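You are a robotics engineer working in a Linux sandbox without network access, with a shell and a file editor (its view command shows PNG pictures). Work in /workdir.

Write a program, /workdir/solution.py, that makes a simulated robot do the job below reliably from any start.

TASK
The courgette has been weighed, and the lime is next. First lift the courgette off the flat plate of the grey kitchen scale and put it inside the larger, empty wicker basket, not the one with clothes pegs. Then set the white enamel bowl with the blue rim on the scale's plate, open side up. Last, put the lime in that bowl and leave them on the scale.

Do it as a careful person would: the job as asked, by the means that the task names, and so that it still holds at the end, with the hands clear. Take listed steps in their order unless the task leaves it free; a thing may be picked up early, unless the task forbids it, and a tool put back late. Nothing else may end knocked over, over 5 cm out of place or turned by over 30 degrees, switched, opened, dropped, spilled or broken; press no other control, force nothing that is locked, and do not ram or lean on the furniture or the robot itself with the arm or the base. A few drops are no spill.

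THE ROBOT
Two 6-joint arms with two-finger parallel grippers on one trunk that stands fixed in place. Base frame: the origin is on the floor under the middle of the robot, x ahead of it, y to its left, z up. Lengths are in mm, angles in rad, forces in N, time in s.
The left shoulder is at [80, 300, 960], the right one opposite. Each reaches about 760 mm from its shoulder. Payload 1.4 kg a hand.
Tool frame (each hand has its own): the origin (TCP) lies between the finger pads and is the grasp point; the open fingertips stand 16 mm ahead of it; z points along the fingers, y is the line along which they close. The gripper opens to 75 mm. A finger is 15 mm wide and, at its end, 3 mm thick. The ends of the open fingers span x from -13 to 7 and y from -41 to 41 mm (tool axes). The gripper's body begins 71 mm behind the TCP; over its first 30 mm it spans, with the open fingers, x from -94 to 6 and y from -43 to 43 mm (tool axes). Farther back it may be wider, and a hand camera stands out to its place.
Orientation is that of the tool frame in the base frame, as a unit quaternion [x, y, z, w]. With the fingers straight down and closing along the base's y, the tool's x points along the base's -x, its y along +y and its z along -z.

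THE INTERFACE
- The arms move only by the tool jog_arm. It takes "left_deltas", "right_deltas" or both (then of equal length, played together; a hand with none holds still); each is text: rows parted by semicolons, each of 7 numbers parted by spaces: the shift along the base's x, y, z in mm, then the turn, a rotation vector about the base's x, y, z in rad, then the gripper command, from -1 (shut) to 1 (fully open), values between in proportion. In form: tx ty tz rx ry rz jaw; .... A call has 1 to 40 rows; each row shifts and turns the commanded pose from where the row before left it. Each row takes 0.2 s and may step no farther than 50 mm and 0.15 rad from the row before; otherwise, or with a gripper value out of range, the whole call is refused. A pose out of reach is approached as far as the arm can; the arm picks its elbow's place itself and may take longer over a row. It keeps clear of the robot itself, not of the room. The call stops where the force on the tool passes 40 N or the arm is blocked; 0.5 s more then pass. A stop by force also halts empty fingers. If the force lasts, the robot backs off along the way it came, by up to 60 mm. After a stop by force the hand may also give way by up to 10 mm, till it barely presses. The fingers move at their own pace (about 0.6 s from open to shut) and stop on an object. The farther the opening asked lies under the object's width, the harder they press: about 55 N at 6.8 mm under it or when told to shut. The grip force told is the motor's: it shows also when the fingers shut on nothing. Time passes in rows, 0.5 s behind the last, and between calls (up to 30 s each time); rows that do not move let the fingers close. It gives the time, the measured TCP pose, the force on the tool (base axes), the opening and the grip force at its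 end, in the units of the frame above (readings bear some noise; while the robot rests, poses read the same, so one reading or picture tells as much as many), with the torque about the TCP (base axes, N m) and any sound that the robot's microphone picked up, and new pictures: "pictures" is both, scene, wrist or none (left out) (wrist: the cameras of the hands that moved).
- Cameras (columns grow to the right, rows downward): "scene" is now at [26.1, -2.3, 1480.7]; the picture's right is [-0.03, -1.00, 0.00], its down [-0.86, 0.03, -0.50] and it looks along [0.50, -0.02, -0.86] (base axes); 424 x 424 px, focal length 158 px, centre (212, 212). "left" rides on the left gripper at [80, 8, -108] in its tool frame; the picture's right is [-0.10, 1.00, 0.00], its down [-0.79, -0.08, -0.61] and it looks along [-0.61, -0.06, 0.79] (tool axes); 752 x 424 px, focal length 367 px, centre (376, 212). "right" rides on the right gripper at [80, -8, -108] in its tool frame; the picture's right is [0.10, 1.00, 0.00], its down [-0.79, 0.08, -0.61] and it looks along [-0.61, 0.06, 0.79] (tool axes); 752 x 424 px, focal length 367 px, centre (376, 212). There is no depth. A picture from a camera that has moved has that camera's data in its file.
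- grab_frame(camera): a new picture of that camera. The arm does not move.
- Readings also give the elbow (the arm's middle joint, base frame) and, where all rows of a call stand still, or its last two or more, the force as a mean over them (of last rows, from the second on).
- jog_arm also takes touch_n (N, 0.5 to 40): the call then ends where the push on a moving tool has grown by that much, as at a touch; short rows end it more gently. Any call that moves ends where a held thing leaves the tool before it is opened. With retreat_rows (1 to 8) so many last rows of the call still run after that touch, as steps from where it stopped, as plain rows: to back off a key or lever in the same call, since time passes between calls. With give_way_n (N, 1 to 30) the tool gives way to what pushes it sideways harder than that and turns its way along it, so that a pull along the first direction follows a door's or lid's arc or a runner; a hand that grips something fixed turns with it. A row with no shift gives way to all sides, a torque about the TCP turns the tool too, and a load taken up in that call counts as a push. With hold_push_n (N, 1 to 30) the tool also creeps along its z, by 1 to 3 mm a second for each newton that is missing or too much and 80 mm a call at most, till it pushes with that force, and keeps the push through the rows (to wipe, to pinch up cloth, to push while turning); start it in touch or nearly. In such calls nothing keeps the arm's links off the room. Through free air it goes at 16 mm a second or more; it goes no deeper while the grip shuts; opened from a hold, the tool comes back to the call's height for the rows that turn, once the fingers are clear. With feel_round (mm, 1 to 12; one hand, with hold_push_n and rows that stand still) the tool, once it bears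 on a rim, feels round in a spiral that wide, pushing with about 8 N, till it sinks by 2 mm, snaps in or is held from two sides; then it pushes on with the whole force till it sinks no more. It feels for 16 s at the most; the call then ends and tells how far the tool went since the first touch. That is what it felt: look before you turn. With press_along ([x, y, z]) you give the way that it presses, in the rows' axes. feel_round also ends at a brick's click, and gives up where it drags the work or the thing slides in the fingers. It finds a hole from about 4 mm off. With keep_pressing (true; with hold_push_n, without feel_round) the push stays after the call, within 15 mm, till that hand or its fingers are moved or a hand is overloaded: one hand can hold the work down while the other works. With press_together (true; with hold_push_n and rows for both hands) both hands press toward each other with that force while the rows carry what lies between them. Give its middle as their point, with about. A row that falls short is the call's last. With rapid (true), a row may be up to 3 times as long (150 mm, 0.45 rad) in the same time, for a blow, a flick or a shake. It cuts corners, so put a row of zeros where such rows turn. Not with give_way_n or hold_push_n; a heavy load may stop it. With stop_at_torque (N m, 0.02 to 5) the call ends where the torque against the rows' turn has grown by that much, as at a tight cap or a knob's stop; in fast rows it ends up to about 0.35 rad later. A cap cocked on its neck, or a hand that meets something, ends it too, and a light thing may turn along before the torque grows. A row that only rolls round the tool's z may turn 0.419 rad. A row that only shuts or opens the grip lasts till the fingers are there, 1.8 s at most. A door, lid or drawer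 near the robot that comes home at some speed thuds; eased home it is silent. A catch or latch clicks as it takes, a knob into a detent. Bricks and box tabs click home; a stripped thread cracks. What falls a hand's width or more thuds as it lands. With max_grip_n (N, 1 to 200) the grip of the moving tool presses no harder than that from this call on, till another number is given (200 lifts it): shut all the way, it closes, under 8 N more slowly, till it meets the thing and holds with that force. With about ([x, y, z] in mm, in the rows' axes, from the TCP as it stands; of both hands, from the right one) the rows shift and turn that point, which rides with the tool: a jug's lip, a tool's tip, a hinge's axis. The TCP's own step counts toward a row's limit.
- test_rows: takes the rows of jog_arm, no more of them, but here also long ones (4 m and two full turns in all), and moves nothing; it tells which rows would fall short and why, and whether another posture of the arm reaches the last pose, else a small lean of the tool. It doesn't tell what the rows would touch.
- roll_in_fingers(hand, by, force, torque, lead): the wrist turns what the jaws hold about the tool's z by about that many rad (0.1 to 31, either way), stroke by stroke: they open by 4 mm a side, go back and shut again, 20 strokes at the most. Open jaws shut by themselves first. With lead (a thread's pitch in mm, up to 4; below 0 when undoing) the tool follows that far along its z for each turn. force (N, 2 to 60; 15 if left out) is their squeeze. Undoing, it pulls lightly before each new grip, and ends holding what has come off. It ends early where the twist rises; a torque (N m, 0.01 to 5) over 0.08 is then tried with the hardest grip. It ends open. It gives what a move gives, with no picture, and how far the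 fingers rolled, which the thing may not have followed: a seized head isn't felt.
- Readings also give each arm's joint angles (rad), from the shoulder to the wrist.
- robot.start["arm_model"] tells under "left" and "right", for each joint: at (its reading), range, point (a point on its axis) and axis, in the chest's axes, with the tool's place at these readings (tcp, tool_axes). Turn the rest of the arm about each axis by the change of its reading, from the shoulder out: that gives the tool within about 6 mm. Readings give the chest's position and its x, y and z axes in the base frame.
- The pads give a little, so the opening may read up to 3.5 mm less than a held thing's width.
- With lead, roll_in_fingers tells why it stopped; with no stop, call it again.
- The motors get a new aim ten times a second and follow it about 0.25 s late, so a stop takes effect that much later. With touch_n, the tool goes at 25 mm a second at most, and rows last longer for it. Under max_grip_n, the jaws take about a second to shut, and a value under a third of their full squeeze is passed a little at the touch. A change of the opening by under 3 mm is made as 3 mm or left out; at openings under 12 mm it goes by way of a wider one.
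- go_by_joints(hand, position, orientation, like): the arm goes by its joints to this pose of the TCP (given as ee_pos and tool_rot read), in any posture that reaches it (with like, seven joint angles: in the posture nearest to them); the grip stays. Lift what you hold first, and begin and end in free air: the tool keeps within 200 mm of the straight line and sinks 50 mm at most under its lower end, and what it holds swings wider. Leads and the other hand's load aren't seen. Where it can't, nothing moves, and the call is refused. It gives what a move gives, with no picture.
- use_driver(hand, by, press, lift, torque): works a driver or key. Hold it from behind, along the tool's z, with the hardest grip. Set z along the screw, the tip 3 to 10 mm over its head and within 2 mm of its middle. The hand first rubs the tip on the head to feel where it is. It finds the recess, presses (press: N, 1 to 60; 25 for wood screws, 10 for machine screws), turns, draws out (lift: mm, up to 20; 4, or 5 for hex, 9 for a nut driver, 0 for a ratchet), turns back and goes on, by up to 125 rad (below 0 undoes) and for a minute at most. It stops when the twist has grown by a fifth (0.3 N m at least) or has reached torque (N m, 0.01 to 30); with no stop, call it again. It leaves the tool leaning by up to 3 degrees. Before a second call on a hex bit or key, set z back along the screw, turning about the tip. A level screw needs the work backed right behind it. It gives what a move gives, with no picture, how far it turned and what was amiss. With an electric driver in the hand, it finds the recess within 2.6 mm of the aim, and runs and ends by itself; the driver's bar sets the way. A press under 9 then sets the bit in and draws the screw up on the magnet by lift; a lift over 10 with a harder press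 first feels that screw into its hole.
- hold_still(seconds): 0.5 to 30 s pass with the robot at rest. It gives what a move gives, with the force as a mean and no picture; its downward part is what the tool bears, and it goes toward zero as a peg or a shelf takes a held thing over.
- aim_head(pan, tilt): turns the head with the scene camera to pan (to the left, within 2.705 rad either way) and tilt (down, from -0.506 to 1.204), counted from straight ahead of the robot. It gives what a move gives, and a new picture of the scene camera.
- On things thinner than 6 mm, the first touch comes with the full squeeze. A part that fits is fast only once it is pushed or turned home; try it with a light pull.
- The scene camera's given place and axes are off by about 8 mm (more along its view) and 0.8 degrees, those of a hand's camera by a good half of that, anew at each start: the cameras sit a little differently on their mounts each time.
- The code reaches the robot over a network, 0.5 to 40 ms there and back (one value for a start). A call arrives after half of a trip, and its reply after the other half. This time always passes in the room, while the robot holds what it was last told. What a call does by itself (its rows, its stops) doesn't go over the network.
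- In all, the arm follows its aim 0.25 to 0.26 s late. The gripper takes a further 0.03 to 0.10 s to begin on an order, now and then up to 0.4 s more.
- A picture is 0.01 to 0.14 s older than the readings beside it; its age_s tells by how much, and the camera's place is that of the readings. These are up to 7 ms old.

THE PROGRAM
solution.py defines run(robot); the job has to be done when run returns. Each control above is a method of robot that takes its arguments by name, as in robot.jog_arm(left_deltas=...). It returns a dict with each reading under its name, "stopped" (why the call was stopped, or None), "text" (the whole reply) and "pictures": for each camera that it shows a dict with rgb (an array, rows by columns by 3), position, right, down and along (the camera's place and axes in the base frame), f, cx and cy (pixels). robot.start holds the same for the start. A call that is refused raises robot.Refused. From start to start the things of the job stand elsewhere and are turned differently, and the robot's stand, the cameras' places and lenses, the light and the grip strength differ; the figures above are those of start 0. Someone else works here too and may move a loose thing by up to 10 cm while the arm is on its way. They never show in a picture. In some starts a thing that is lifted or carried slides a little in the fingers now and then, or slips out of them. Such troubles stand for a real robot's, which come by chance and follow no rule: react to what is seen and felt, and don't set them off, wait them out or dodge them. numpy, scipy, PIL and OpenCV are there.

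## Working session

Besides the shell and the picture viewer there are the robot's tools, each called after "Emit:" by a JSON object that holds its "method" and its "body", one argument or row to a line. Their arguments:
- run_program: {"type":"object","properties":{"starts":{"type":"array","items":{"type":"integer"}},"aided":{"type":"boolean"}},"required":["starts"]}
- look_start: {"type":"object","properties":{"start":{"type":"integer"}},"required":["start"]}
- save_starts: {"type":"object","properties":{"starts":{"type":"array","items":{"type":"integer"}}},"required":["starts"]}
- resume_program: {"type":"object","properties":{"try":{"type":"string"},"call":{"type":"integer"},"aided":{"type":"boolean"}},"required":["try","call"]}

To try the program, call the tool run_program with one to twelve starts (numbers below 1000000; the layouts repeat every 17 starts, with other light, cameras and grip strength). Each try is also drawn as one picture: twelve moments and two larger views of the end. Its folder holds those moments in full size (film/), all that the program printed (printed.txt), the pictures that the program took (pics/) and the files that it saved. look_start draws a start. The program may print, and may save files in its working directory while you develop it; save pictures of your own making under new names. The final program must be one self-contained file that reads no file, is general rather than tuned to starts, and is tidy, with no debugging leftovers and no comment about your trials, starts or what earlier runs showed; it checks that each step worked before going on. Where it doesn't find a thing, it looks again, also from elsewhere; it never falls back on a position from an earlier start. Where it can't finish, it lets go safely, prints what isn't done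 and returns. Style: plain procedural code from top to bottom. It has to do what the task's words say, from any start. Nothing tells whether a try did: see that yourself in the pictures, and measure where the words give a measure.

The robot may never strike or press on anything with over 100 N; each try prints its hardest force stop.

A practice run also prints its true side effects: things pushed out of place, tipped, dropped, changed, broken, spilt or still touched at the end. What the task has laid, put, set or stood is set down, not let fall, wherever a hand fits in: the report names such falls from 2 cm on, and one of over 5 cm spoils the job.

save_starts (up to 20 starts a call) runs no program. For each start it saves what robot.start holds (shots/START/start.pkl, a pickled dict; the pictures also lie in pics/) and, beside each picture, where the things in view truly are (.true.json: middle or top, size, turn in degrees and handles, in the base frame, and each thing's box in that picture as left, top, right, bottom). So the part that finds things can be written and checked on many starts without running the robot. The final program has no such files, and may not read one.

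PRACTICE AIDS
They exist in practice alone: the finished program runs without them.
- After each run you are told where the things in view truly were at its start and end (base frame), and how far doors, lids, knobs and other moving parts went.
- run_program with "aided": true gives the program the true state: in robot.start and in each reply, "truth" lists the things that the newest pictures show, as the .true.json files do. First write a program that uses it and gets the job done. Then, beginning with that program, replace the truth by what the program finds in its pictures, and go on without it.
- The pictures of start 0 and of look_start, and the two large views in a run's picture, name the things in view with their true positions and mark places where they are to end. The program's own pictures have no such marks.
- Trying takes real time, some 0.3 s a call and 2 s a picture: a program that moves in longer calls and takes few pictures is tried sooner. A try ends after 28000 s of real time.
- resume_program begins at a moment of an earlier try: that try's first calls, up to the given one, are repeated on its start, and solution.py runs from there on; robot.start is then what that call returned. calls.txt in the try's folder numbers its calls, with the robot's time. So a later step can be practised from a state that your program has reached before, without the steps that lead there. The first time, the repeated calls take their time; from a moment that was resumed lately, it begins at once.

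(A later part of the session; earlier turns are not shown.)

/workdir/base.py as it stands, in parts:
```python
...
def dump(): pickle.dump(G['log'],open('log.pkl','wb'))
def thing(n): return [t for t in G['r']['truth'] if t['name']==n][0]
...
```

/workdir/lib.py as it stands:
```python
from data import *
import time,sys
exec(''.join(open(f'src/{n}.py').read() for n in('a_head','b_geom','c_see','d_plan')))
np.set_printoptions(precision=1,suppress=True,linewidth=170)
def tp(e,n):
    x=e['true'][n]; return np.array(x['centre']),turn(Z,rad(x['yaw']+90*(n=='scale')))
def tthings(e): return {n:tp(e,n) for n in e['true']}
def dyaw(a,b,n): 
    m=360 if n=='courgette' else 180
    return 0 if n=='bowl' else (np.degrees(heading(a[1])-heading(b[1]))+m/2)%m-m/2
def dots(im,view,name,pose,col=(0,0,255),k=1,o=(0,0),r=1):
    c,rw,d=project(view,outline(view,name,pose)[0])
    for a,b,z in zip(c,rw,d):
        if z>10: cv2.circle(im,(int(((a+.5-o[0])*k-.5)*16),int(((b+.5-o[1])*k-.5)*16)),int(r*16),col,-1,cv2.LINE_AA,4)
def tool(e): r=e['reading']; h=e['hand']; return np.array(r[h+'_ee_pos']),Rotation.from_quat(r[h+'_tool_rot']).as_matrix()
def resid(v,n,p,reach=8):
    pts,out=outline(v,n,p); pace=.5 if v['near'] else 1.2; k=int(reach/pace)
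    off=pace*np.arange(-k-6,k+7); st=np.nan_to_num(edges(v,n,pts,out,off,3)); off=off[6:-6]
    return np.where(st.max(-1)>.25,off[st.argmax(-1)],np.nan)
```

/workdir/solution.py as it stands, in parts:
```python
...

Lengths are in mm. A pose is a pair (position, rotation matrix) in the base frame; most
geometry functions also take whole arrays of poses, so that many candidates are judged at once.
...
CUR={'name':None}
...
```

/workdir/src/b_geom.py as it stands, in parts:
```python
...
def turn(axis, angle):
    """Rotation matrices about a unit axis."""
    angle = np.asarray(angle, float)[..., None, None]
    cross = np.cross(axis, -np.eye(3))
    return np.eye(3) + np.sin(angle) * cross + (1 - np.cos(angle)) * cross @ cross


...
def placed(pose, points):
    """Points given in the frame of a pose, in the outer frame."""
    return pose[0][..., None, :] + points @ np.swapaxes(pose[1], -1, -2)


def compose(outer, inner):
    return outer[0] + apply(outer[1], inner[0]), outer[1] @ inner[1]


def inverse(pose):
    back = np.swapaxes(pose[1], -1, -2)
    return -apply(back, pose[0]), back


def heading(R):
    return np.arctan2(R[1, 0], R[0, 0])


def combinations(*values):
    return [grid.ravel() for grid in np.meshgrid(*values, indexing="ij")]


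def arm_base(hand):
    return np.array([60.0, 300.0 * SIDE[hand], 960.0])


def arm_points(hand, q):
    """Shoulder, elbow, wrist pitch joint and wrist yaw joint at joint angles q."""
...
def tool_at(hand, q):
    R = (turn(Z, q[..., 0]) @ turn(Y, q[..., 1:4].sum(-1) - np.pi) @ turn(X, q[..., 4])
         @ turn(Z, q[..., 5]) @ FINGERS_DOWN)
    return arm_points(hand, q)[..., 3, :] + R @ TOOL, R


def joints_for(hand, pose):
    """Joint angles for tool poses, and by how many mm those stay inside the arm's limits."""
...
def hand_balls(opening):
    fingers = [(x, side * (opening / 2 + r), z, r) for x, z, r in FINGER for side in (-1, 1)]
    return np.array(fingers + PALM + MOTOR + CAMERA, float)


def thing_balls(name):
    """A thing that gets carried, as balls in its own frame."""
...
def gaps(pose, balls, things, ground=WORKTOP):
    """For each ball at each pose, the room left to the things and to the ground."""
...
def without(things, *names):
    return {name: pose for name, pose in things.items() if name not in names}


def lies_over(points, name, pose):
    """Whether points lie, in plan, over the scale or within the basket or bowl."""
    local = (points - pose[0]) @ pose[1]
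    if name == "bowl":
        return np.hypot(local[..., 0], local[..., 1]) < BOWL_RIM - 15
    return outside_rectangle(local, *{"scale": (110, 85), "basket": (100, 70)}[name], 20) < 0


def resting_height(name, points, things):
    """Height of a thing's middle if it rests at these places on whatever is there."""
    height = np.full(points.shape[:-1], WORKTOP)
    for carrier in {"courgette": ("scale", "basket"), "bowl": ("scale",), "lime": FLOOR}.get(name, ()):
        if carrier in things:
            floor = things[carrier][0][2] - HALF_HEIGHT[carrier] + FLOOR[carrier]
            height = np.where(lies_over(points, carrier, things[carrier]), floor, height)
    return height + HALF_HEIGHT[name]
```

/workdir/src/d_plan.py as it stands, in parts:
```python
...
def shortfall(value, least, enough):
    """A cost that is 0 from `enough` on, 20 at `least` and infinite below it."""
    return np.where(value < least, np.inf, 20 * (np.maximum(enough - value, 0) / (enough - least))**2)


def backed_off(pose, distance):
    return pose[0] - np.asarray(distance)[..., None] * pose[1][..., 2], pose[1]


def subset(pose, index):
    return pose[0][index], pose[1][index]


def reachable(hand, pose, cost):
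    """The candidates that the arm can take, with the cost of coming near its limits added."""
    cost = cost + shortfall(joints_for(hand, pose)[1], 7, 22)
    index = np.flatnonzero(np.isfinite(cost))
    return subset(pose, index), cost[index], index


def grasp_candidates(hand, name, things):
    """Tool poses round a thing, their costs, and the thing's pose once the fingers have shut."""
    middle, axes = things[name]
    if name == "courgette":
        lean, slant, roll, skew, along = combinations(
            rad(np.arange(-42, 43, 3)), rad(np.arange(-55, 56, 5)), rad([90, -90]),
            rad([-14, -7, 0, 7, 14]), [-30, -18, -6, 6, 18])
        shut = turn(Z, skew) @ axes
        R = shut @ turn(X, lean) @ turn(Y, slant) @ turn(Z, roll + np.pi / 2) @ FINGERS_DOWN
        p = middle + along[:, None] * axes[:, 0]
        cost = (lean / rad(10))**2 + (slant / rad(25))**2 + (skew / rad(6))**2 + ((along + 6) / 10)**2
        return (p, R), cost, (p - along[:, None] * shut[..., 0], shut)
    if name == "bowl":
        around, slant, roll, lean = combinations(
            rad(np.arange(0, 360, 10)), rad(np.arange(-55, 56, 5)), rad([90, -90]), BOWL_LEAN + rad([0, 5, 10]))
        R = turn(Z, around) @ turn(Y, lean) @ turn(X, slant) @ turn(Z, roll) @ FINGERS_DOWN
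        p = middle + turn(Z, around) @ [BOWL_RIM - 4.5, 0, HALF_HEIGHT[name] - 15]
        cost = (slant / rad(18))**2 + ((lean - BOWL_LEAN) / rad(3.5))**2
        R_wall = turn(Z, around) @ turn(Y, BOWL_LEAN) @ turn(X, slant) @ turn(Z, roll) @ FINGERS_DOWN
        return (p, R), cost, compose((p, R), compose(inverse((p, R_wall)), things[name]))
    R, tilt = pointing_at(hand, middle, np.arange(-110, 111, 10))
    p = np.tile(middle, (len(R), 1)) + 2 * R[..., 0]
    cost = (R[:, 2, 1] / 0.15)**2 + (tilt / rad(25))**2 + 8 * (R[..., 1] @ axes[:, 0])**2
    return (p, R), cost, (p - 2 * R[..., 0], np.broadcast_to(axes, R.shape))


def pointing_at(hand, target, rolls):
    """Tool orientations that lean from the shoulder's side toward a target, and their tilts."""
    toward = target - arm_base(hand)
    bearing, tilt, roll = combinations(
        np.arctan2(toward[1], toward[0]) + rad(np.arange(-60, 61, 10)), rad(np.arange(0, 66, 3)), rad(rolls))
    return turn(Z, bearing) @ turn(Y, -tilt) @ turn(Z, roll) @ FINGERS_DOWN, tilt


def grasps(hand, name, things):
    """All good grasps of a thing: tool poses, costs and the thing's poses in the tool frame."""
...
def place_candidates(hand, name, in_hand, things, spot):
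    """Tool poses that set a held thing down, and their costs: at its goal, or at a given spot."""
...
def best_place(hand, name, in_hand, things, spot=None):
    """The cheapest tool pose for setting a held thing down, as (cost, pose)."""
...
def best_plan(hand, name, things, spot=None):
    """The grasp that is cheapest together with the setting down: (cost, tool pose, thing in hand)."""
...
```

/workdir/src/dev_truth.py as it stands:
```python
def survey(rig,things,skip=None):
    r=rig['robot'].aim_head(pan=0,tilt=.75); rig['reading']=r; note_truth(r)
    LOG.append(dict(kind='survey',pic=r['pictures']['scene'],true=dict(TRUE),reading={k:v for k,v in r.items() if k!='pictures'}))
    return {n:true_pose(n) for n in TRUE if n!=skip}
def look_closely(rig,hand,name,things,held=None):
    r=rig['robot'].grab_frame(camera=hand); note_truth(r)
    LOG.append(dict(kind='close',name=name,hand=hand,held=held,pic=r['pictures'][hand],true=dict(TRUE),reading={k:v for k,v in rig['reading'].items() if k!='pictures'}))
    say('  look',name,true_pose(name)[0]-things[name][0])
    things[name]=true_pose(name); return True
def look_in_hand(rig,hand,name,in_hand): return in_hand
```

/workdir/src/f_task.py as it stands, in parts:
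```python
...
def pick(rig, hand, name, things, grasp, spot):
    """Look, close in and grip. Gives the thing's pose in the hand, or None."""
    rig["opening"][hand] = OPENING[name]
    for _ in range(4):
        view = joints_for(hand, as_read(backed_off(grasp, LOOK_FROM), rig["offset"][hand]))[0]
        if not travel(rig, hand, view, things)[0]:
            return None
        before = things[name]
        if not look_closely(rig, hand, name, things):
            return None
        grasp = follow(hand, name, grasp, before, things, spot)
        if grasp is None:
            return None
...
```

View /workdir/pics/m.png

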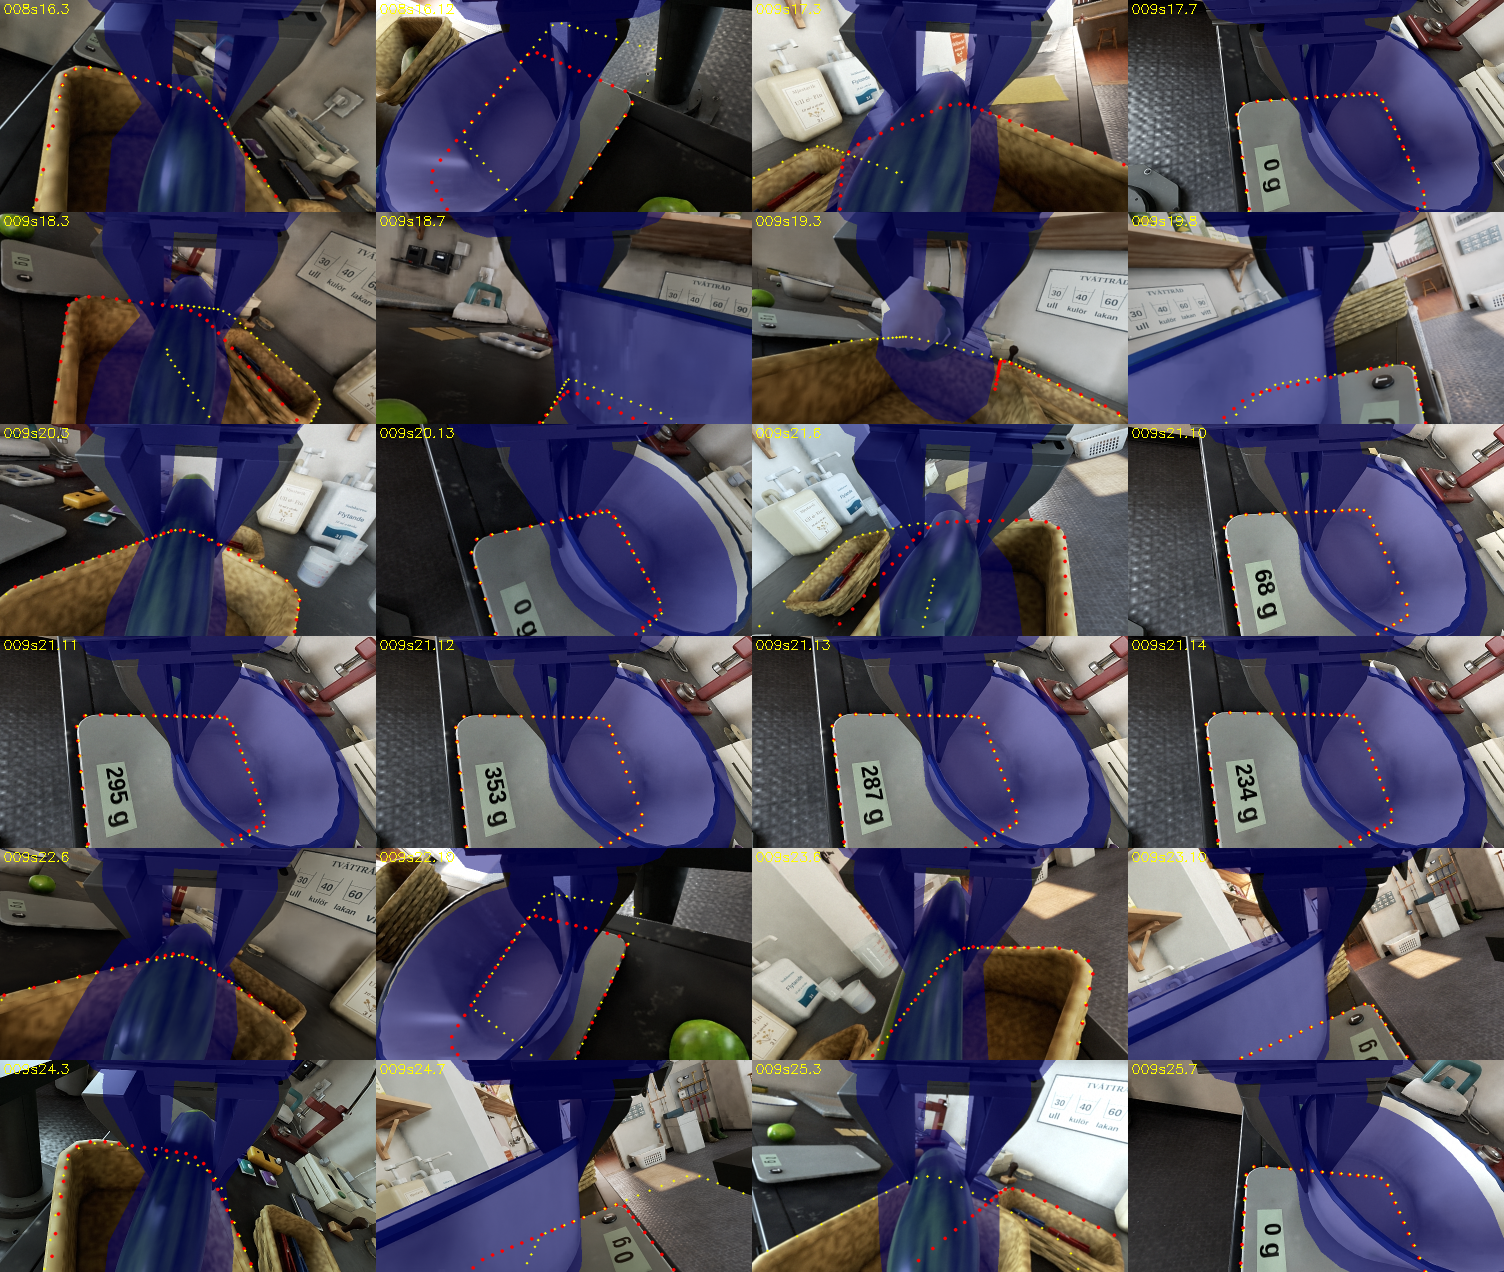

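```bash
cd /workdir; cp -r src src_old; cat > src/a_head.py <<'E'
"""Courgette from the scale into the big basket, bowl onto the scale, lime into the bowl.

The head camera finds the things by fitting their outlines. The hand's camera corrects the aim
from close by, and the head camera checks each step before the next one begins.

Lengths are in mm. A pose is a pair (position, rotation matrix) in the base frame; most
geometry functions also take whole arrays of poses, so that many candidates are judged at once.
`things` maps names to poses, and `arm` is a dict with the state of one arm (see new_arm).
"""
import cv2
import numpy as np
from numpy.lib.stride_tricks import sliding_window_view
from scipy.ndimage import maximum_filter1d
from scipy.spatial.transform import Rotation

X, Y, Z = np.eye(3)
rad = np.radians

# The job: what goes where, in this order.
GOAL = {"courgette": "basket", "bowl": "scale", "lime": "bowl"}
TRIES = 6

# The room and the things. A thing's origin is its middle and its x axis its length.
WORKTOP = 925.0
WORK_AREA = np.array([600.0, 0.0]), 240, 660            # middle, half depth, half width
HALF_HEIGHT = {"scale": 9.0, "basket": 40.0, "bowl": 35.5, "lime": 23.0, "courgette": 23.0}
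FLOOR = {"scale": 18.0, "basket": 6.0, "bowl": 5.0}     # height of what it carries, over its foot
PLATE = np.array([18.0, 0.0, 9.0])                      # middle of the plate, from the scale's
BOWL_RIM, BOWL_FOOT, BOWL_LEAN = 81.0, 57.0, rad(20)

# Their looks: round things as (x, radius) of balls in a row, the others as level edges
# (half length, half width, corner radius, z).
BODY = {"lime": [(-9, 20.5), (0, 24.0), (9, 20.5)],
        "courgette": [(-83, 20.0), *[(x, 20.8 - 0.02 * x) for x in range(-70, 71, 14)], (82, 15.0), (95, 9.0)]}
TOP_EDGE = {"scale": (111, 86, 15, 9), "basket": (118, 89, 35, 41), "bowl": (85, 85, 85, 35)}
FOOT_EDGE = {"basket": (100, 70, 30, -38), "bowl": (62, 62, 62, -32)}
BLUE_LINE = (82, 82, 82, 33)
COLOUR = {"basket": "wicker", "scale": "light", "bowl": "light", "courgette": "green", "lime": "green"}
YAWS = {"basket": rad(np.arange(0, 180, 10)), "scale": rad(np.arange(-30, 31, 10)), "bowl": [0.0],
        "courgette": rad(np.arange(0, 360, 10)), "lime": rad([0, 60, 120])}
LEAST_MERIT = {"basket": 0.35, "scale": 0.3, "bowl": 0.52, "courgette": 0.1, "lime": 0.35}

# Looking. A spread says how far a fit may stray: along x, y, z, then about them.
HEAD_VIEWS = [(0.0, 0.75), (0.55, 0.65), (-0.55, 0.65)]
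HEAD_SPREAD = np.array([12, 12, 0.5, 0.003, 0.003, 0.3])
HAND_SPREAD = np.array([12, 12, 10, 0.06, 0.06, 0.15])
GOAL_SPREAD = np.array([8, 8, 5, 0.05, 0.05, 0.07])
HELD_SPREAD = np.array([6, 6, 6, 0.1, 0.1, 0.1])
LOOK_FAR, LOOK_NEAR = 75.0, 42.0                        # how far short of a grasp the hand looks
SPOKES = np.array([v / np.linalg.norm(v) for v in np.mgrid[-1:2, -1:2, -1:2].reshape(3, -1).T if v.any()])

# The arms: joints are swing, shoulder, elbow, wrist pitch, wrist yaw and roll.
SIDE = {"left": 1, "right": -1}
UPPER_ARM, FOREARM, WRIST, ELBOW_CRANK = 264.0, 252.2, 74.0, 0.2402
TOOL = np.array([44.0, 0.0, 166.2])
FINGERS_DOWN = np.diag([-1.0, 1.0, -1.0])
JOINT_LOW = np.array([-2.5, -1.5, ELBOW_CRANK + 0.25, -1.52, -1.52, -2.04])
JOINT_HIGH = np.array([2.5, 2.0, 3.0, 1.52, 1.52, 2.04])
RAISE = np.array([0.0, -1.0, 0.0, 0.0, 0.0, 0.0])       # the shoulder alone lifts the hand
PARKED = np.array([1.3, -0.2, 1.7, 0.9, 0.0, 0.0])      # swung aside, out of the head's view
HEADROOM = 24.0                                         # room kept to everything while travelling

# The hand as balls in the tool frame: (x, z, radius) for a finger, (x, y, z, radius) for the rest.
FINGER = [(4, 14.5, 1.5), (-5, 14.5, 1.5), (4, 0, 3), (-13, 0, 3), (3, -15, 4), (-28, -15, 4),
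          (1, -30, 6), (-24, -30, 6), (-48, -30, 6), (-1, -45, 8), (-40, -45, 8), (-72, -45, 8),
          (-3, -58, 10), (-45, -58, 10), (-90, -58, 10)]
PALM = [(x, y, -80, 12) for x in (-6, -44, -84) for y in (-32, 0, 32)]
MOTOR = [(-44, 0, z, 31) for z in (-110, -140, -170)]
CAMERA = [(84, 0, -113, 21)] + [(x, 0, -114, 8) for x in (58, 42, 26, 10)]
TIPS = 8                                                # so many balls come first as the fingertips
LENS, GAZE = np.array([80.0, 0.0, -108.0]), np.array([-0.61, 0.0, 0.79])

# Gripping.
WIDEST = 75.0
OPENING = {"courgette": 75.0, "bowl": 55.0, "lime": 75.0}
RELEASE = {"courgette": 62.0, "bowl": 30.0, "lime": 68.0}
GRIP_FORCE = {"courgette": 22.0, "bowl": 35.0, "lime": 18.0}
HELD_WIDTH = {"courgette": (28.0, 54.0), "bowl": (0.8, 16.0), "lime": (34.0, 64.0)}

E
python - <<'E'
import re
p='src/b_geom.py'; s=open(p).read()
s=s.replace('''def arm_base(hand):
    return np.array([60.0, 300.0 * SIDE[hand], 960.0])
''','''def unit(vectors):
    return vectors / (np.linalg.norm(vectors, axis=-1, keepdims=True) + 1e-9)


def ramp(value, low, high):
    return np.clip((value - low) / (high - low), 0, 1)


def angle_between(R, other):
    return Rotation.from_matrix(R @ np.swapaxes(other, -1, -2)).magnitude()


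def turned_about(pose, pivot, R):
    return pivot + R @ (pose[0] - pivot), R @ pose[1]


def arm_base(arm):
    return np.array([60.0, 300.0 * SIDE[arm["hand"]], 960.0]) - arm["offset"]
''')
s=re.sub(r'\(hand, (q|pose)\)',r'(arm, \1)',s).replace('arm_base(hand)','arm_base(arm)')
a=s.index('def resting_height')
s=s[:a]+'''def resting_height(name, pose, things):
    """Height of a thing's middle if it rests at these places on whatever is there."""
    feet = placed(pose, np.outer([-35, 35] if name == "courgette" else [0], X))
    height = np.full(feet.shape[:-1], WORKTOP)
    for carrier in {"courgette": ("scale", "basket"), "bowl": ("scale",), "lime": FLOOR}.get(name, ()):
        if carrier in things:
            floor = things[carrier][0][2] - HALF_HEIGHT[carrier] + FLOOR[carrier]
            height = np.where(lies_over(feet, carrier, things[carrier]), floor, height)
    return height.mean(-1) + HALF_HEIGHT[name]
'''
open(p,'w').write(s)
E
cat > src/c_see.py <<'E'


# ---------------------------------------------------------------- fitting outlines to pictures

def colour_maps(rgb):
    """How green, wicker-coloured, blue and light each pixel is, with the colour cast taken out."""
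    image = cv2.GaussianBlur(rgb.astype(np.float32), (0, 0), 0.6) + 1
    top = image.max(-1)
    grey = image[(np.ptp(image, axis=-1) <= 0.35 * top) & (top > 25) & (top < 240)]
    if len(grey):
        image /= np.median(grey / grey.mean(1, keepdims=True), 0)
    r, g, b = np.moveaxis(image, -1, 0)
    bright = cv2.dilate(np.maximum(r, g), cv2.getStructuringElement(cv2.MORPH_ELLIPSE, (5, 5))) + 10
    green = ramp(np.minimum(g - 0.65 * r - 0.35 * b, g - b) / bright, 0.04, 0.3)
    wicker = ramp(np.minimum(r - b, 2 * (g - b)) / bright, 0.1, 0.42) * (1 - green)
    blue = ramp((b - np.maximum(r, g)) / (b + 10), 0.02, 0.3)
    light = np.log(image.min(-1) * (1 - 0.8 * wicker) + 12) / 0.6
    return {"green": green, "wicker": wicker, "blue": blue, "light": light}


def view_of(picture, near, offset=0.0):
    """A picture made ready for fitting; `near` for that of a hand."""
    view = {key: picture[key] for key in ("f", "cx", "cy")}
    view["near"] = near
    view["position"] = np.array(picture["position"]) - offset
    view["axes"] = np.array([picture["right"], picture["down"], picture["along"]]).T
    view["hidden"] = np.zeros(picture["rgb"].shape[:2], np.uint8)
    return view | colour_maps(picture["rgb"])


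def project(view, points):
    """Columns, rows and depths of points in a picture."""
    x, y, depth = np.moveaxis((points - view["position"]) @ view["axes"], -1, 0)
    zoom = view["f"] / np.maximum(depth, 10)
    return view["cx"] - 0.5 + x * zoom, view["cy"] - 0.5 + y * zoom, depth


def hide(view, pose, balls, margin):
    """The view with what a convex group of balls covers marked as unknown."""
    corners = (balls[:, None, :3] + (balls[:, None, 3:] + margin) * SPOKES).reshape(-1, 3)
    column, row, depth = project(view, placed(pose, corners))
    hidden = view["hidden"].copy()
    if (depth > 10).any():
        cv2.fillConvexPoly(hidden, cv2.convexHull(np.c_[column, row][depth > 10].astype(np.int32)), 1)
    return view | {"hidden": hidden}


def hide_others(view, name, things):
    """Hide the things that may cover this one, or be taken for a part of it."""
    for other in {"scale": ("bowl", "courgette"), "courgette": ("lime",), "lime": ("courgette",)}.get(name, ()):
        if other in things:
            view = hide(view, things[other], thing_balls(other), 4)
    return view


def ring(half_x, half_y, corner, z, count=48):
    """Evenly spaced points round a level rectangle with round corners, and its direction there."""
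    angles = rad(np.arange(0.5, 361))
    arcs = np.c_[np.cos(angles), np.sin(angles)]
    line = np.sign(arcs) * [half_x - corner, half_y - corner] + corner * arcs
    run = np.r_[0, np.cumsum(np.linalg.norm(np.diff(line, axis=0), axis=1))]
    x, y, angle = [np.interp(np.arange(count) / count * run[-1], run, part) for part in (*line.T, angles)]
    return np.c_[x, y, np.full(count, z)], np.c_[-np.sin(angle), np.cos(angle), np.zeros(count)]


def round_outline(name, eye):
    """The sides and the two ends of a row of balls, seen from the eye."""
    balls, cap = np.array(BODY[name]), np.arange(-75, 76, 25)
    index = np.r_[np.tile(np.arange(len(balls)), 2), np.repeat([0, -1], len(cap))]
    angle = rad(np.r_[np.repeat([90, -90], len(balls)), cap + 180, cap])[:, None]
    centres, radius = balls[index, :1] * X, balls[index, 1:]
    back = unit(eye - centres)
    side = unit(np.cross(back, X))
    sine = np.minimum(radius / np.linalg.norm(eye - centres, axis=-1, keepdims=True), 0.9)
    outward = np.sqrt(1 - sine**2) * (np.cos(angle) * np.cross(side, back) + np.sin(angle) * side) + sine * back
    return centres + radius * outward, outward


def walled_outline(name, eye):
    """The top edge, or the foot where the outer wall faces the eye."""
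    points, along = ring(*TOP_EDGE[name])
    if name in FOOT_EDGE:
        foot, foot_along = ring(*FOOT_EDGE[name])
        facing = ((eye - points) * np.cross(along, points - foot)).sum(-1, keepdims=True) > 0
        points, along = np.where(facing, foot, points), np.where(facing, foot_along, along)
    return points, unit(np.cross(along, eye - points))


def rim_outline(eye):
    """The bowl's blue line. Seen edge-on, its far part is of no use and is put at the eye."""
    points, along = ring(*BLUE_LINE)
    ray = eye - points
    useful = (ray[..., 2:] > 18) | ((ray * np.cross(along, Z)).sum(-1, keepdims=True) > 0)
    return np.where(useful, points, eye), useful * unit(np.cross(along, ray))


def outline(view, name, pose):
    """Points on a thing's outline as the camera would see it, and the way out of it at each."""
    eye = placed(inverse(pose), view["position"][None])
    if name == "bowl" and view["near"]:
        points, outward = rim_outline(eye)
    else:
        points, outward = round_outline(name, eye) if name in BODY else walled_outline(name, eye)
    return placed(pose, points), outward @ np.swapaxes(pose[1], -1, -2)


def edges(view, name, points, outward, offsets, blur):
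    """How well the picture shows the thing's edge at these offsets from points; nan where unknown.

    The filter uses up 2 * blur offsets at either end.
    """
    colour = "blue" if name == "bowl" and view["near"] else COLOUR[name]
    column, row, depth = project(view, points[..., None, :] + offsets[:, None] * outward[..., None, :])
    where = [np.float32(part).reshape(len(points), -1) for part in (np.where(depth > 10, column, -9), row)]
    image = np.where(view["hidden"], np.float32("nan"), view[colour])
    profile = cv2.remap(image, *where, cv2.INTER_LINEAR, borderValue=np.nan).reshape(row.shape)
    steps = np.arange(-2 * blur, 2 * blur + 1) / blur
    kernel = (1 - steps**2 if colour == "blue" else -steps) * np.exp(-steps**2 / 2)
    kernel -= kernel.mean()
    return sliding_window_view(profile, len(kernel), -1) @ (kernel / kernel[kernel > 0].sum())


def refine(view, name, pose, expected, spread):
    """Pull a pose onto the edges in a picture, held toward the expected one by the spread.

    Gives a fit: the pose, the share of the outline that agrees with the picture, and as its
    merit that share less half of the share that is in view and does not agree.
    """
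    pace, doubt = (0.5, 1.0) if view["near"] else (1.2, 1.5)
    for reach in (16, 12, 9, 7, 6, 5, 5):
        points, outward = outline(view, name, pose)
        half = int(reach * doubt / pace)
        strength = edges(view, name, points, outward, pace * np.arange(-half - 6, half + 7), 3)
        in_view, strength = np.isfinite(strength[:, half]), np.nan_to_num(strength)
        best = (strength / (1 + np.linspace(-1, 1, 2 * half + 1)**2)).argmax(-1)
        weight = in_view * ramp(strength[np.arange(len(best)), best], 0.15, 0.5) / (1 + (2 * best / half - 2)**4)
        slopes = np.c_[outward, np.cross(points - pose[0], outward)]
        pull = slopes.T * weight / (2.5 * doubt)**2
        astray = np.r_[expected[0] - pose[0], Rotation.from_matrix(expected[1] @ pose[1].T).as_rotvec()]
        step = np.linalg.solve(pull @ slopes + np.diag(spread**-2.0), pull @ (best - half) * pace + astray / spread**2)
        pose = pose[0] + step[:3], Rotation.from_rotvec(step[3:]).as_matrix() @ pose[1]
    return {"pose": pose, "agrees": weight.mean(), "merit": 1.5 * weight.mean() - 0.5 * in_view.mean()}


def search(view, name, guesses, spread, expected=None):
    """Score all guesses roughly, refine the best few that differ, and give the best fit."""
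    scores, fits = [], []
    for part in np.array_split(np.arange(len(guesses[0])), 1 + len(guesses[0]) // 500):
        points, outward = outline(view, name, subset(guesses, part))
        strength = edges(view, name, points[:, ::2], outward[:, ::2], 4.0 * np.arange(-4, 5), 1)
        liking = ramp(np.nan_to_num(strength) * [0.7, 0.9, 1, 0.9, 0.7], 0.1, 0.7).max(-1)
        scores.append(np.maximum(liking, 0.25 * np.isnan(strength[..., 2])).mean(-1))
    scores = np.concatenate(scores)
    while len(fits) < 8 and scores.max() >= 0:
        guess = subset(guesses, scores.argmax())
        fits.append(refine(view, name, guess, expected or guess, spread))
        alike = (np.linalg.norm(guesses[0] - guess[0], axis=1) < 20) & (guesses[1][..., 0] @ guess[1][:, 0] > 0.8)
        scores[alike] = -1
    return max(fits, key=lambda fit: fit["merit"])


def guesses_round(name, things, area, pitch, yaws, levels=(0,)):
    """Poses of a thing that rests somewhere in an area."""
    middle, half_x, half_y = area
    x, y, z, yaw = combinations(np.arange(-half_x, half_x + 1, pitch), np.arange(-half_y, half_y + 1, pitch),
                                levels, yaws)
    p, R = np.c_[x + middle[0], y + middle[1], z], turn(Z, yaw)
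    return p + np.outer(resting_height(name, (p, R), things), Z), R


def find_anywhere(view, name, things):
    spread = (HAND_SPREAD if view["near"] else HEAD_SPREAD) * [3, 3, 1, 1, 1, 1]
    return search(view, name, guesses_round(name, things, WORK_AREA, 15, YAWS[name]), spread)


def find_again(view, name, things, spread, roam):
    """Fit a thing where it was thought to be or, if it fits clearly better there, a little way off."""
    pose = things[name]
    yaws = heading(pose[1]) + (YAWS[name] if name in ("bowl", "lime") else rad([-14, -7, 0, 7, 14]))
    levels = 0.9 * spread[2] * (np.arange(-2, 3) if view["near"] else np.zeros(1))
    fit = search(view, name, guesses_round(name, things, (pose[0], 16, 16), 8, yaws, levels), spread, pose)
    if roam:
        guesses = guesses_round(name, things, (pose[0], 130, 130), 10, yaws, levels[::2])
        other = search(view, name, guesses, spread * [3, 3, 1, 1, 1, 1])
        if other["merit"] > fit["merit"] + 0.15 and np.linalg.norm(other["pose"][0] - pose[0]) > 25:
            return other | {"moved": True}
    return fit | {"moved": False}


def convincing(fit, share):
    """Whether that share of the outline agrees, and most of what is in view."""
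    return fit["agrees"] > share and fit["merit"] > 0.6 * fit["agrees"]
E
python - <<'E'
import re
p='/workdir/src/d_plan.py'; s=open(p).read()
s=s.replace('''def subset(pose, index):
    return pose[0][index], pose[1][index]


''','')
s=re.sub(r'\(hand\b',r'(arm',s).replace('LOOK_FROM','LOOK_FAR')
s=s.replace('''        p = middle + turn(Z, around) @ [BOWL_RIM - 4.5, 0, HALF_HEIGHT[name] - 15]
        cost = (slant / rad(18))**2 + ((lean - BOWL_LEAN) / rad(3.5))**2
''','''        p = middle + turn(Z, around) @ [BOWL_RIM - 6.5, 0, HALF_HEIGHT[name] - 20]
        low_lens = np.maximum(85 - (R @ LENS)[:, 2], 0)
        cost = (slant / rad(18))**2 + ((lean - BOWL_LEAN) / rad(3.5))**2 + (low_lens / 15)**2
''')
s=s.replace('''def best_place(arm, name, in_hand, things, spot=None):
    """The cheapest tool pose for setting a held thing down, as (cost, pose)."""
    pose, cost, _ = reachable(arm, *place_candidates(arm, name, in_hand, things, spot))
''','''def best_place(arm, name, in_hand, things, start, inertia, spot=None):
    """The cheapest tool pose for setting a held thing down, as (cost, pose).

    Each radian that the hand has to turn from its orientation `start` costs `inertia`.
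    """
    pose, cost, _ = reachable(arm, *place_candidates(arm, name, in_hand, things, spot))
    cost = cost + inertia * np.arccos(np.clip((pose[1] * start).sum((1, 2)) / 2 - 0.5, -1, 1))
''')
s=s.replace('best_place(arm, name, held, things, spot)[0]','best_place(arm, name, held, things, pose[1][i], 3, spot)[0]')
open(p,'w').write('\n'+s.lstrip('\n').join(['\n','']))
p='/workdir/src/b_geom.py'; s=open(p).read()
s=s.replace('def heading(R):','''def subset(pose, index):
    return pose[0][index], pose[1][index]


def heading(R):''')
s=s.replace('''def angle_between(R, other):
    return Rotation.from_matrix(R @ np.swapaxes(other, -1, -2)).magnitude()''','''def angle_between(R, other):
    return np.arccos(np.clip((R * other).sum((-1, -2)) / 2 - 0.5, -1, 1))''')
open(p,'w').write(s)
p='/workdir/src/d_plan.py'; s=open(p).read()
s=s.replace('np.arccos(np.clip((pose[1] * start).sum((1, 2)) / 2 - 0.5, -1, 1))','angle_between(pose[1], start)')
s+='''

def follow(arm, name, grasp, before, things):
    """Keep the grasp if the thing was found about where it was thought to be, else plan anew."""
    shift = things[name][0] - before[0]
    pose, cost, _ = grasps(arm, name, things)
    if len(cost) and np.linalg.norm(shift) < 30:
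        change = np.linalg.norm(pose[0] - grasp[0] - shift, axis=1) / 10 + angle_between(pose[1], grasp[1]) / rad(4)
        best = np.argmin(change + cost / 4)
        if change[best] < 5:
            return subset(pose, best)
    return best_plan(arm, name, things)[1]
'''
open(p,'w').write(s)
E
head -8 src/d_plan.py
cat > src/e_move.py <<'E'


# ---------------------------------------------------------------- moving

def new_arm(robot, hand):
    """The state of an arm.

    offset: how far its tool reads from where it is among the things; the arm hangs a little low.
    aim: the joint angles it was last sent to. held: None, or (name, pose in the tool frame).
    """
    arm = {"robot": robot, "hand": hand, "reading": robot.start, "offset": 8 * Z, "opening": WIDEST, "held": None}
    arm["aim"] = joints_now(arm)
    return arm


def tool_pose(arm):
    reading, hand = arm["reading"], arm["hand"]
    return reading[hand + "_ee_pos"] - arm["offset"], Rotation.from_quat(reading[hand + "_tool_rot"]).as_matrix()


def joints_now(arm):
    return joints_for(arm, tool_pose(arm))[0]


def opening_now(arm):
    return arm["reading"][arm["hand"] + "_opening"]


def holds(arm, name):
    low, high = HELD_WIDTH[name]
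    return arm["opening"] == 0 and low < opening_now(arm) < high


def sag(arm):
    """How far the tool reads under its aim; it falls when the hand bears on something."""
    return tool_at(arm, arm["aim"])[0][2] - tool_pose(arm)[0][2]


def lever_of(arm, point):
    return np.linalg.norm((point - arm_base(arm))[:2]) - 20


def send_rows(arm, deltas, **options):
    jaw = 2 * arm["opening"] / WIDEST - 1
    rows = [" ".join(f"{value:.5f}" for value in (*delta, jaw)) for delta in deltas]
    for first in range(0, len(rows), 40):
        options[arm["hand"] + "_deltas"] = ";".join(rows[first:first + 40])
        arm["reading"] = arm["robot"].jog_arm(**options)
        if arm["reading"]["stopped"] or "out of reach" in arm["reading"]["text"]:
            arm["aim"] = joints_now(arm)
            return False
    return True


def jog(arm, corners, step=35.0):
    """Go through the given joint angles in rows of at most `step` mm. False if it was cut short."""
    corners = np.vstack([arm["aim"], np.clip(corners, JOINT_LOW, JOINT_HIGH)])
    fine = np.linspace(corners[:-1], corners[1:], 20, axis=1).reshape(-1, 6)
    p, R = tool_at(arm, fine)
    rows = np.maximum(np.linalg.norm(np.diff(p, axis=0), axis=1) / step,
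                      angle_between(R[1:], R[:-1]) / min(step / 220, 0.13))
    rows = np.r_[0, np.cumsum(rows + 1e-9)]
    pace = np.ones(int(np.ceil(rows[-1])) + 1)
    pace[[0, -1]] = 0.5
    marks = np.r_[0, np.cumsum(pace)] * rows[-1] / pace.sum()
    path = np.stack([np.interp(marks, rows, joint) for joint in fine.T], -1)
    p, R = tool_at(arm, path)
    arm["aim"] = path[-1]
    turns = Rotation.from_matrix(R[1:] @ np.swapaxes(R[:-1], 1, 2)).as_rotvec()
    return send_rows(arm, np.c_[np.diff(p, axis=0), turns])


def set_fingers(arm, opening, **options):
    arm["opening"] = opening
    send_rows(arm, np.zeros((3, 6)), **options)


def trim(arm):
    """By how much the soft joints rest short of their aim."""
    return np.clip(arm["aim"] - joints_now(arm), -0.05, 0.05)


def settle(arm, q, tolerance):
    """Shift the aim until the tool reads where it should, within a tolerance along each axis."""
    for _ in range(3):
        if np.linalg.norm((tool_pose(arm)[0] - tool_at(arm, q)[0]) / tolerance) < 1:
            break
        if not jog(arm, [q + trim(arm)], 10):
            break


def slide(arm, pose, step=12.0):
    """Move the tool straight to a pose nearby."""
    line = np.linspace(tool_pose(arm)[0], pose[0], 5)[1:]
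    return jog(arm, joints_for(arm, (line, np.tile(pose[1], (4, 1, 1))))[0] + trim(arm), step)


def lift(arm, height, step=10.0):
    """Raise (or lower) the hand by the shoulder alone."""
    return jog(arm, [arm["aim"] + RAISE * height / lever_of(arm, tool_pose(arm)[0])], step)


def travel(arm, goal, things, stay_over=False):
    """Go to the goal's joint angles, raised on the way just enough to clear everything.

    Gives the joint angles at the end, or None if it was cut short.
    """
    balls, droop = hand_balls(max(opening_now(arm), arm["opening"])), 0
    if arm["held"]:
        name, in_hand = arm["held"]
        load = thing_balls(name)
        balls = np.vstack([balls, np.c_[placed(in_hand, load[:, :3]), load[:, 3]]])
        things = without(things, name)
        droop = np.clip(sag(arm), 10, 25) / lever_of(arm, tool_pose(arm)[0])
    start = joints_now(arm)
    length = np.linalg.norm(tool_at(arm, goal)[0] - tool_at(arm, start)[0]) + 150 * abs(goal - start).max()
    path = np.linspace(start, goal, 2 + int(length / 20))
    levels = np.arange(0, 0.6, 0.015)
    tight = gaps(tool_at(arm, path[:, None] + levels[:, None] * RAISE), balls, things).min(-1) < HEADROOM
    corners = path + maximum_filter1d((tight * (levels + levels[1])).max(-1), 5)[:, None] * RAISE
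    if not stay_over:
        corners = np.vstack([corners, goal])
    return corners[-1] if jog(arm, corners + droop * RAISE, 25 if arm["held"] else 40) else None


def park(arm, things):
    goal = PARKED * [SIDE[arm["hand"]], 1, 1, 1, 1, 1]
    for _ in range(3):
        if travel(arm, goal, things) is not None:
            break
        lift(arm, 40)
    else:
        return
    # An absolute move at the end, so that the aim kept here is the robot's own again.
    p, R = tool_at(arm, goal)
    try:
        arm["reading"] = arm["robot"].go_by_joints(hand=arm["hand"], position=(p + arm["offset"]).tolist(),
                                                   orientation=Rotation.from_matrix(R).as_quat().tolist())
        arm["aim"] = goal
    except arm["robot"].Refused:
        pass


def clear_view(arm):
    """Bring a hand up from where it starts, in front of the worktop, and swing it aside."""
    p, R = tool_pose(arm)
    if p[2] < WORKTOP + 60:
        back = p + 30 * unit((arm_base(arm) - p) * [1, 1, 0])
        jog(arm, [joints_for(arm, (point, R))[0] for point in (back, np.r_[back[:2], WORKTOP + 72])])
    jog(arm, [arm["aim"] + 0.25 * RAISE])
    park(arm, {})
E
cat > src/f_look.py <<'E'


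# ---------------------------------------------------------------- looking

def hide_hand(view, arm, margin):
    """Hide the fingers, the gripper's body and what is held."""
    pose, balls, count = tool_pose(arm), hand_balls(opening_now(arm)), 2 * len(FINGER)
    for group in (balls[0:count:2], balls[1:count:2], balls[count:-len(CAMERA)]):
        view = hide(view, pose, group, margin)
    return view


def hide_load(view, arm, margin):
    if not arm["held"]:
        return view
    name, in_hand = arm["held"]
    return hide(view, compose(tool_pose(arm), in_hand), thing_balls(name), margin)


def head_view(arm, pan_tilt=HEAD_VIEWS[0]):
    """A picture from the head, with this arm hidden."""
    view = view_of(arm["robot"].aim_head(pan=pan_tilt[0], tilt=pan_tilt[1])["pictures"]["scene"], False)
    joints = np.vstack([arm_points(arm, joints_now(arm)), placed(tool_pose(arm), np.array(MOTOR)[-1:, :3])])
    links = np.c_[joints, [60, 60, 45, 40, 35]]
    for i in range(len(links) - 1):
        view = hide(view, (0 * Z, np.eye(3)), links[i:i + 2], 5)
    view = hide(view, tool_pose(arm), np.array(CAMERA, float), 10)
    return hide_load(hide_hand(view, arm, 10), arm, 12)


def hand_view(arm):
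    """A picture from the hand, with its fingers hidden."""
    picture = arm["robot"].grab_frame(camera=arm["hand"])["pictures"][arm["hand"]]
    return hide_hand(view_of(picture, True, arm["offset"]), arm, 3)


def levelled(pose, pivot):
    """A pose turned level about a pivot: a hand's camera takes its own lean for the thing's."""
    return turned_about(pose, pivot, turn(Z, heading(pose[1])) @ pose[1].T)


def at_rest(name, pose, things):
    level = pose[0], turn(Z, heading(pose[1]))
    return np.r_[pose[0][:2], resting_height(name, level, things)], level[1]


def find_missing(view, things):
    """Add the things that are not found yet and that this view shows."""
    for name in COLOUR:
        if name not in things:
            fit = find_anywhere(hide_others(view, name, things), name, things)
            if fit["merit"] > LEAST_MERIT[name] and fit["agrees"] > 0.35:
                things[name] = at_rest(name, fit["pose"], things)


def vantage(arm, point):
    """Joint angles from which the hand's camera looks steeply down on a point, or None."""
    R, _ = pointing_at(arm, point, np.arange(-110, 111, 20))
    gaze = R @ GAZE
    pose, cost, _ = reachable(arm, (point - 170 * gaze + 30 * Z, R), 40 * gaze[:, 2])
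    cost = cost + shortfall(gaps(pose, hand_balls(WIDEST), {}).min(-1), 110, 130)
    return joints_for(arm, subset(pose, cost.argmin()))[0] if np.isfinite(cost).any() else None


def survey(arms, known):
    """Find all things with the head; for any that is missing, turn it, then look with the hands."""
    things = {}
    for pan_tilt in HEAD_VIEWS:
        view = head_view(arms[0], pan_tilt)
        find_missing(view, things)
        if "scale" in things:
            # The scale is found more exactly once it is known what stands on it.
            fit = refine(hide_others(view, "scale", things), "scale", things["scale"], things["scale"], HEAD_SPREAD)
            things["scale"] = at_rest("scale", fit["pose"], things)
        if len(things) == len(COLOUR):
            return things
    for arm in arms:
        for y in (500, 300, 100):
            q = vantage(arm, np.array([WORK_AREA[0][0], y * SIDE[arm["hand"]], WORKTOP]))
            if len(things) < len(COLOUR) and q is not None and travel(arm, q, known | things) is not None:
                find_missing(hand_view(arm), things)
        park(arm, known | things)
    return things


def check_from_head(arm, name, things):
    """Whether the head camera shows a thing. If it has been moved, its pose is renewed."""
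    others = without(things, arm["held"][0]) if arm["held"] else things
    fit = find_again(hide_others(head_view(arm), name, others), name, others, HEAD_SPREAD, True)
    if not convincing(fit, 0.25):
        return False
    if np.linalg.norm(fit["pose"][0] - things[name][0]) > 14:
        things[name] = at_rest(name, fit["pose"], others)
    return True


def check_from_hand(arm, name, things):
    """Whether the hand's camera shows a thing. Where it shows it corrects the arm's offset."""
    if name == "bowl":
        too_low = things[name][0][2] + HALF_HEIGHT[name] + 40 - placed(tool_pose(arm), LENS[None])[0, 2]
        if too_low > 5:
            lift(arm, min(too_low, 40) + 12)
    view = hand_view(arm)
    if arm["held"]:
        check_grip(arm, view)
        others = without(things, arm["held"][0])
        fit = find_again(hide_load(view, arm, 6), name, others, GOAL_SPREAD, False)
    else:
        fit = find_again(hide_others(view, name, things), name, things, HAND_SPREAD, True)
    if not convincing(fit, 0.15 if arm["held"] else 0.3):
        return False
    middle, axes = levelled(fit["pose"], backed_off(tool_pose(arm), -30)[0])
    if fit["moved"]:
        things[name] = at_rest(name, (middle, axes), things)
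    shift = middle - things[name][0]
    if name == "courgette":
        # It is seen nearly end-on, which tells little of its place along its length.
        shift -= 0.6 * (shift @ axes[:, 0]) * axes[:, 0]
    things[name] = things[name][0], axes
    arm["offset"] = np.clip(arm["offset"] + shift, [-35, -35, -20], 35)
    return True


def check_grip(arm, view):
    """Renew the pose of the held thing in the hand: it may have slid or swivelled between the pads."""
    name, in_hand = arm["held"]
    tool = tool_pose(arm)
    pose, best = compose(tool, in_hand), None
    for slid, swivel in zip(*combinations([0, 12, 24], [0] if name == "lime" else rad([0, -12, 12, -24, 24]))):
        middle, axes = turned_about(pose, tool[0], turn(tool[1][:, 1], swivel))
        guess = middle - slid * Z, axes
        fit = refine(view, name, guess, guess, HELD_SPREAD)
        fit["rank"] = fit["merit"] - 0.003 * slid - 0.2 * abs(swivel)
        if convincing(fit, 0.12) and (best is None or fit["rank"] > best["rank"]):
            best = fit
    if best is not None:
        middle, axes = best["pose"]
        if name == "courgette":
            middle = middle - ((middle - pose[0]) @ axes[:, 0]) * axes[:, 0]
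        arm["held"] = name, compose(inverse(tool), (middle, axes))
E
cat > src/g_task.py <<'E'


# ---------------------------------------------------------------- picking and placing

def line_up(arm, name, things, grasp):
    """Come up to a thing in two stages, looking at each. Gives the corrected grasp, or None."""
    distance = LOOK_FAR
    for _ in range(7):
        stand = backed_off(grasp, distance)
        if distance == LOOK_FAR:
            if travel(arm, joints_for(arm, stand)[0], things) is None:
                return None
        else:
            if not slide(arm, stand):
                return None
            settle(arm, joints_for(arm, stand)[0], [3, 3, 5])
        before, planned, offset = things[name], grasp, arm["offset"]
        seen_from_head = check_from_head(arm, name, things)
        seen = check_from_hand(arm, name, things)
        moved = np.linalg.norm(things[name][0] - before[0]) > 14
        if not seen and not (seen_from_head and moved):
            return None
        grasp = follow(arm, name, grasp, before, things)
        if grasp is None:
            return None
        change = np.linalg.norm(grasp[0] + arm["offset"] - planned[0] - offset)
        if not seen or change > 40 or angle_between(grasp[1], planned[1]) > rad(15):
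            if distance == LOOK_NEAR:
                slide(arm, backed_off(tool_pose(arm), LOOK_FAR - LOOK_NEAR))
            distance = LOOK_FAR
        elif distance == LOOK_NEAR and change < 14:
            return grasp
        else:
            distance = LOOK_NEAR
    return None


def pick(arm, name, things, grasp):
    """Grip a thing and lift it. Gives whether it is held."""
    arm["opening"] = OPENING[name]
    grasp = line_up(arm, name, things, grasp)
    if grasp is None:
        return False
    stand = backed_off(grasp, LOOK_NEAR)
    if np.linalg.norm(np.cross(tool_pose(arm)[0] - stand[0], grasp[1][:, 2])) > 7:
        slide(arm, stand)
    slide(arm, backed_off(grasp, -2), 10)
    short = (grasp[0] - tool_pose(arm)[0]) @ grasp[1][:, 2]
    if 3 < short < 18:
        deeper = joints_for(arm, backed_off(grasp, -min(short, 7)))[0] - joints_for(arm, grasp)[0]
        jog(arm, [arm["aim"] + deeper], 8)
    if short < 18:
        set_fingers(arm, 0, max_grip_n=GRIP_FORCE[name])
    if holds(arm, name):
        arm["held"] = name, compose(inverse(tool_pose(arm)), things[name])
        lift(arm, 42 - min(sag(arm), 0), 9)
    if holds(arm, name):
        check_grip(arm, hand_view(arm))
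        return True
    let_go(arm, name)
    return False


def let_go(arm, name):
    """Take the push off the hand, open it and draw it out along the fingers."""
    if sag(arm) < -8:
        lift(arm, -5 - sag(arm))
    set_fingers(arm, min(max(RELEASE[name], opening_now(arm) + 16), WIDEST))
    arm["held"] = None
    p, R = backed_off(tool_pose(arm), 25)
    slide(arm, (p + 12 * Z, R))


def lower(arm, name, target, others):
    """Lower the held thing until it bears on something. Gives how far above the target that is."""
    depths = np.arange(0, 26, 2.0)
    lowered = tool_at(arm, joints_for(arm, target)[0] - np.outer(depths / lever_of(arm, target[0]), RAISE))
    free = np.cumprod(gaps(lowered, hand_balls(opening_now(arm))[TIPS:], others).min(-1) > 4)
    deepest = max(depths[free > 0], default=0)
    # The first way down turns the joints' friction round; from then on the sag tells of a touch.
    top = tool_pose(arm)[0][2]
    lift(arm, -max(top - target[0][2] - 35, 18), 12)
    if top - tool_pose(arm)[0][2] < 3:
        lift(arm, -8, 7)
    free_sag = sag(arm)
    for _ in range(16):
        height = tool_pose(arm)[0][2] - target[0][2]
        if not holds(arm, name) or height < 2 - deepest or free_sag - sag(arm) > (11 if height < 10 else 20):
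            break
        lift(arm, -min(max(height - 4, 7), height + deepest), 7)
    return tool_pose(arm)[0][2] - target[0][2]


def hover(arm, name, things, inertia, spot):
    """Carry the held thing to just over where it is to go. Gives the tool pose for setting it down."""
    target = best_place(arm, name, arm["held"][1], without(things, name), tool_pose(arm)[1], inertia, spot)[1]
    over = None if target is None else travel(arm, joints_for(arm, target)[0], things, stay_over=True)
    if over is None or not holds(arm, name):
        return None
    settle(arm, over, [4, 4, 20])
    return target


def put(arm, name, things, spot=None):
    """Set the held thing down at its goal, or at a spot. Gives whether it has."""
    goal, refusals = GOAL[name], 0
    for _ in range(5):
        if not holds(arm, name):
            return False
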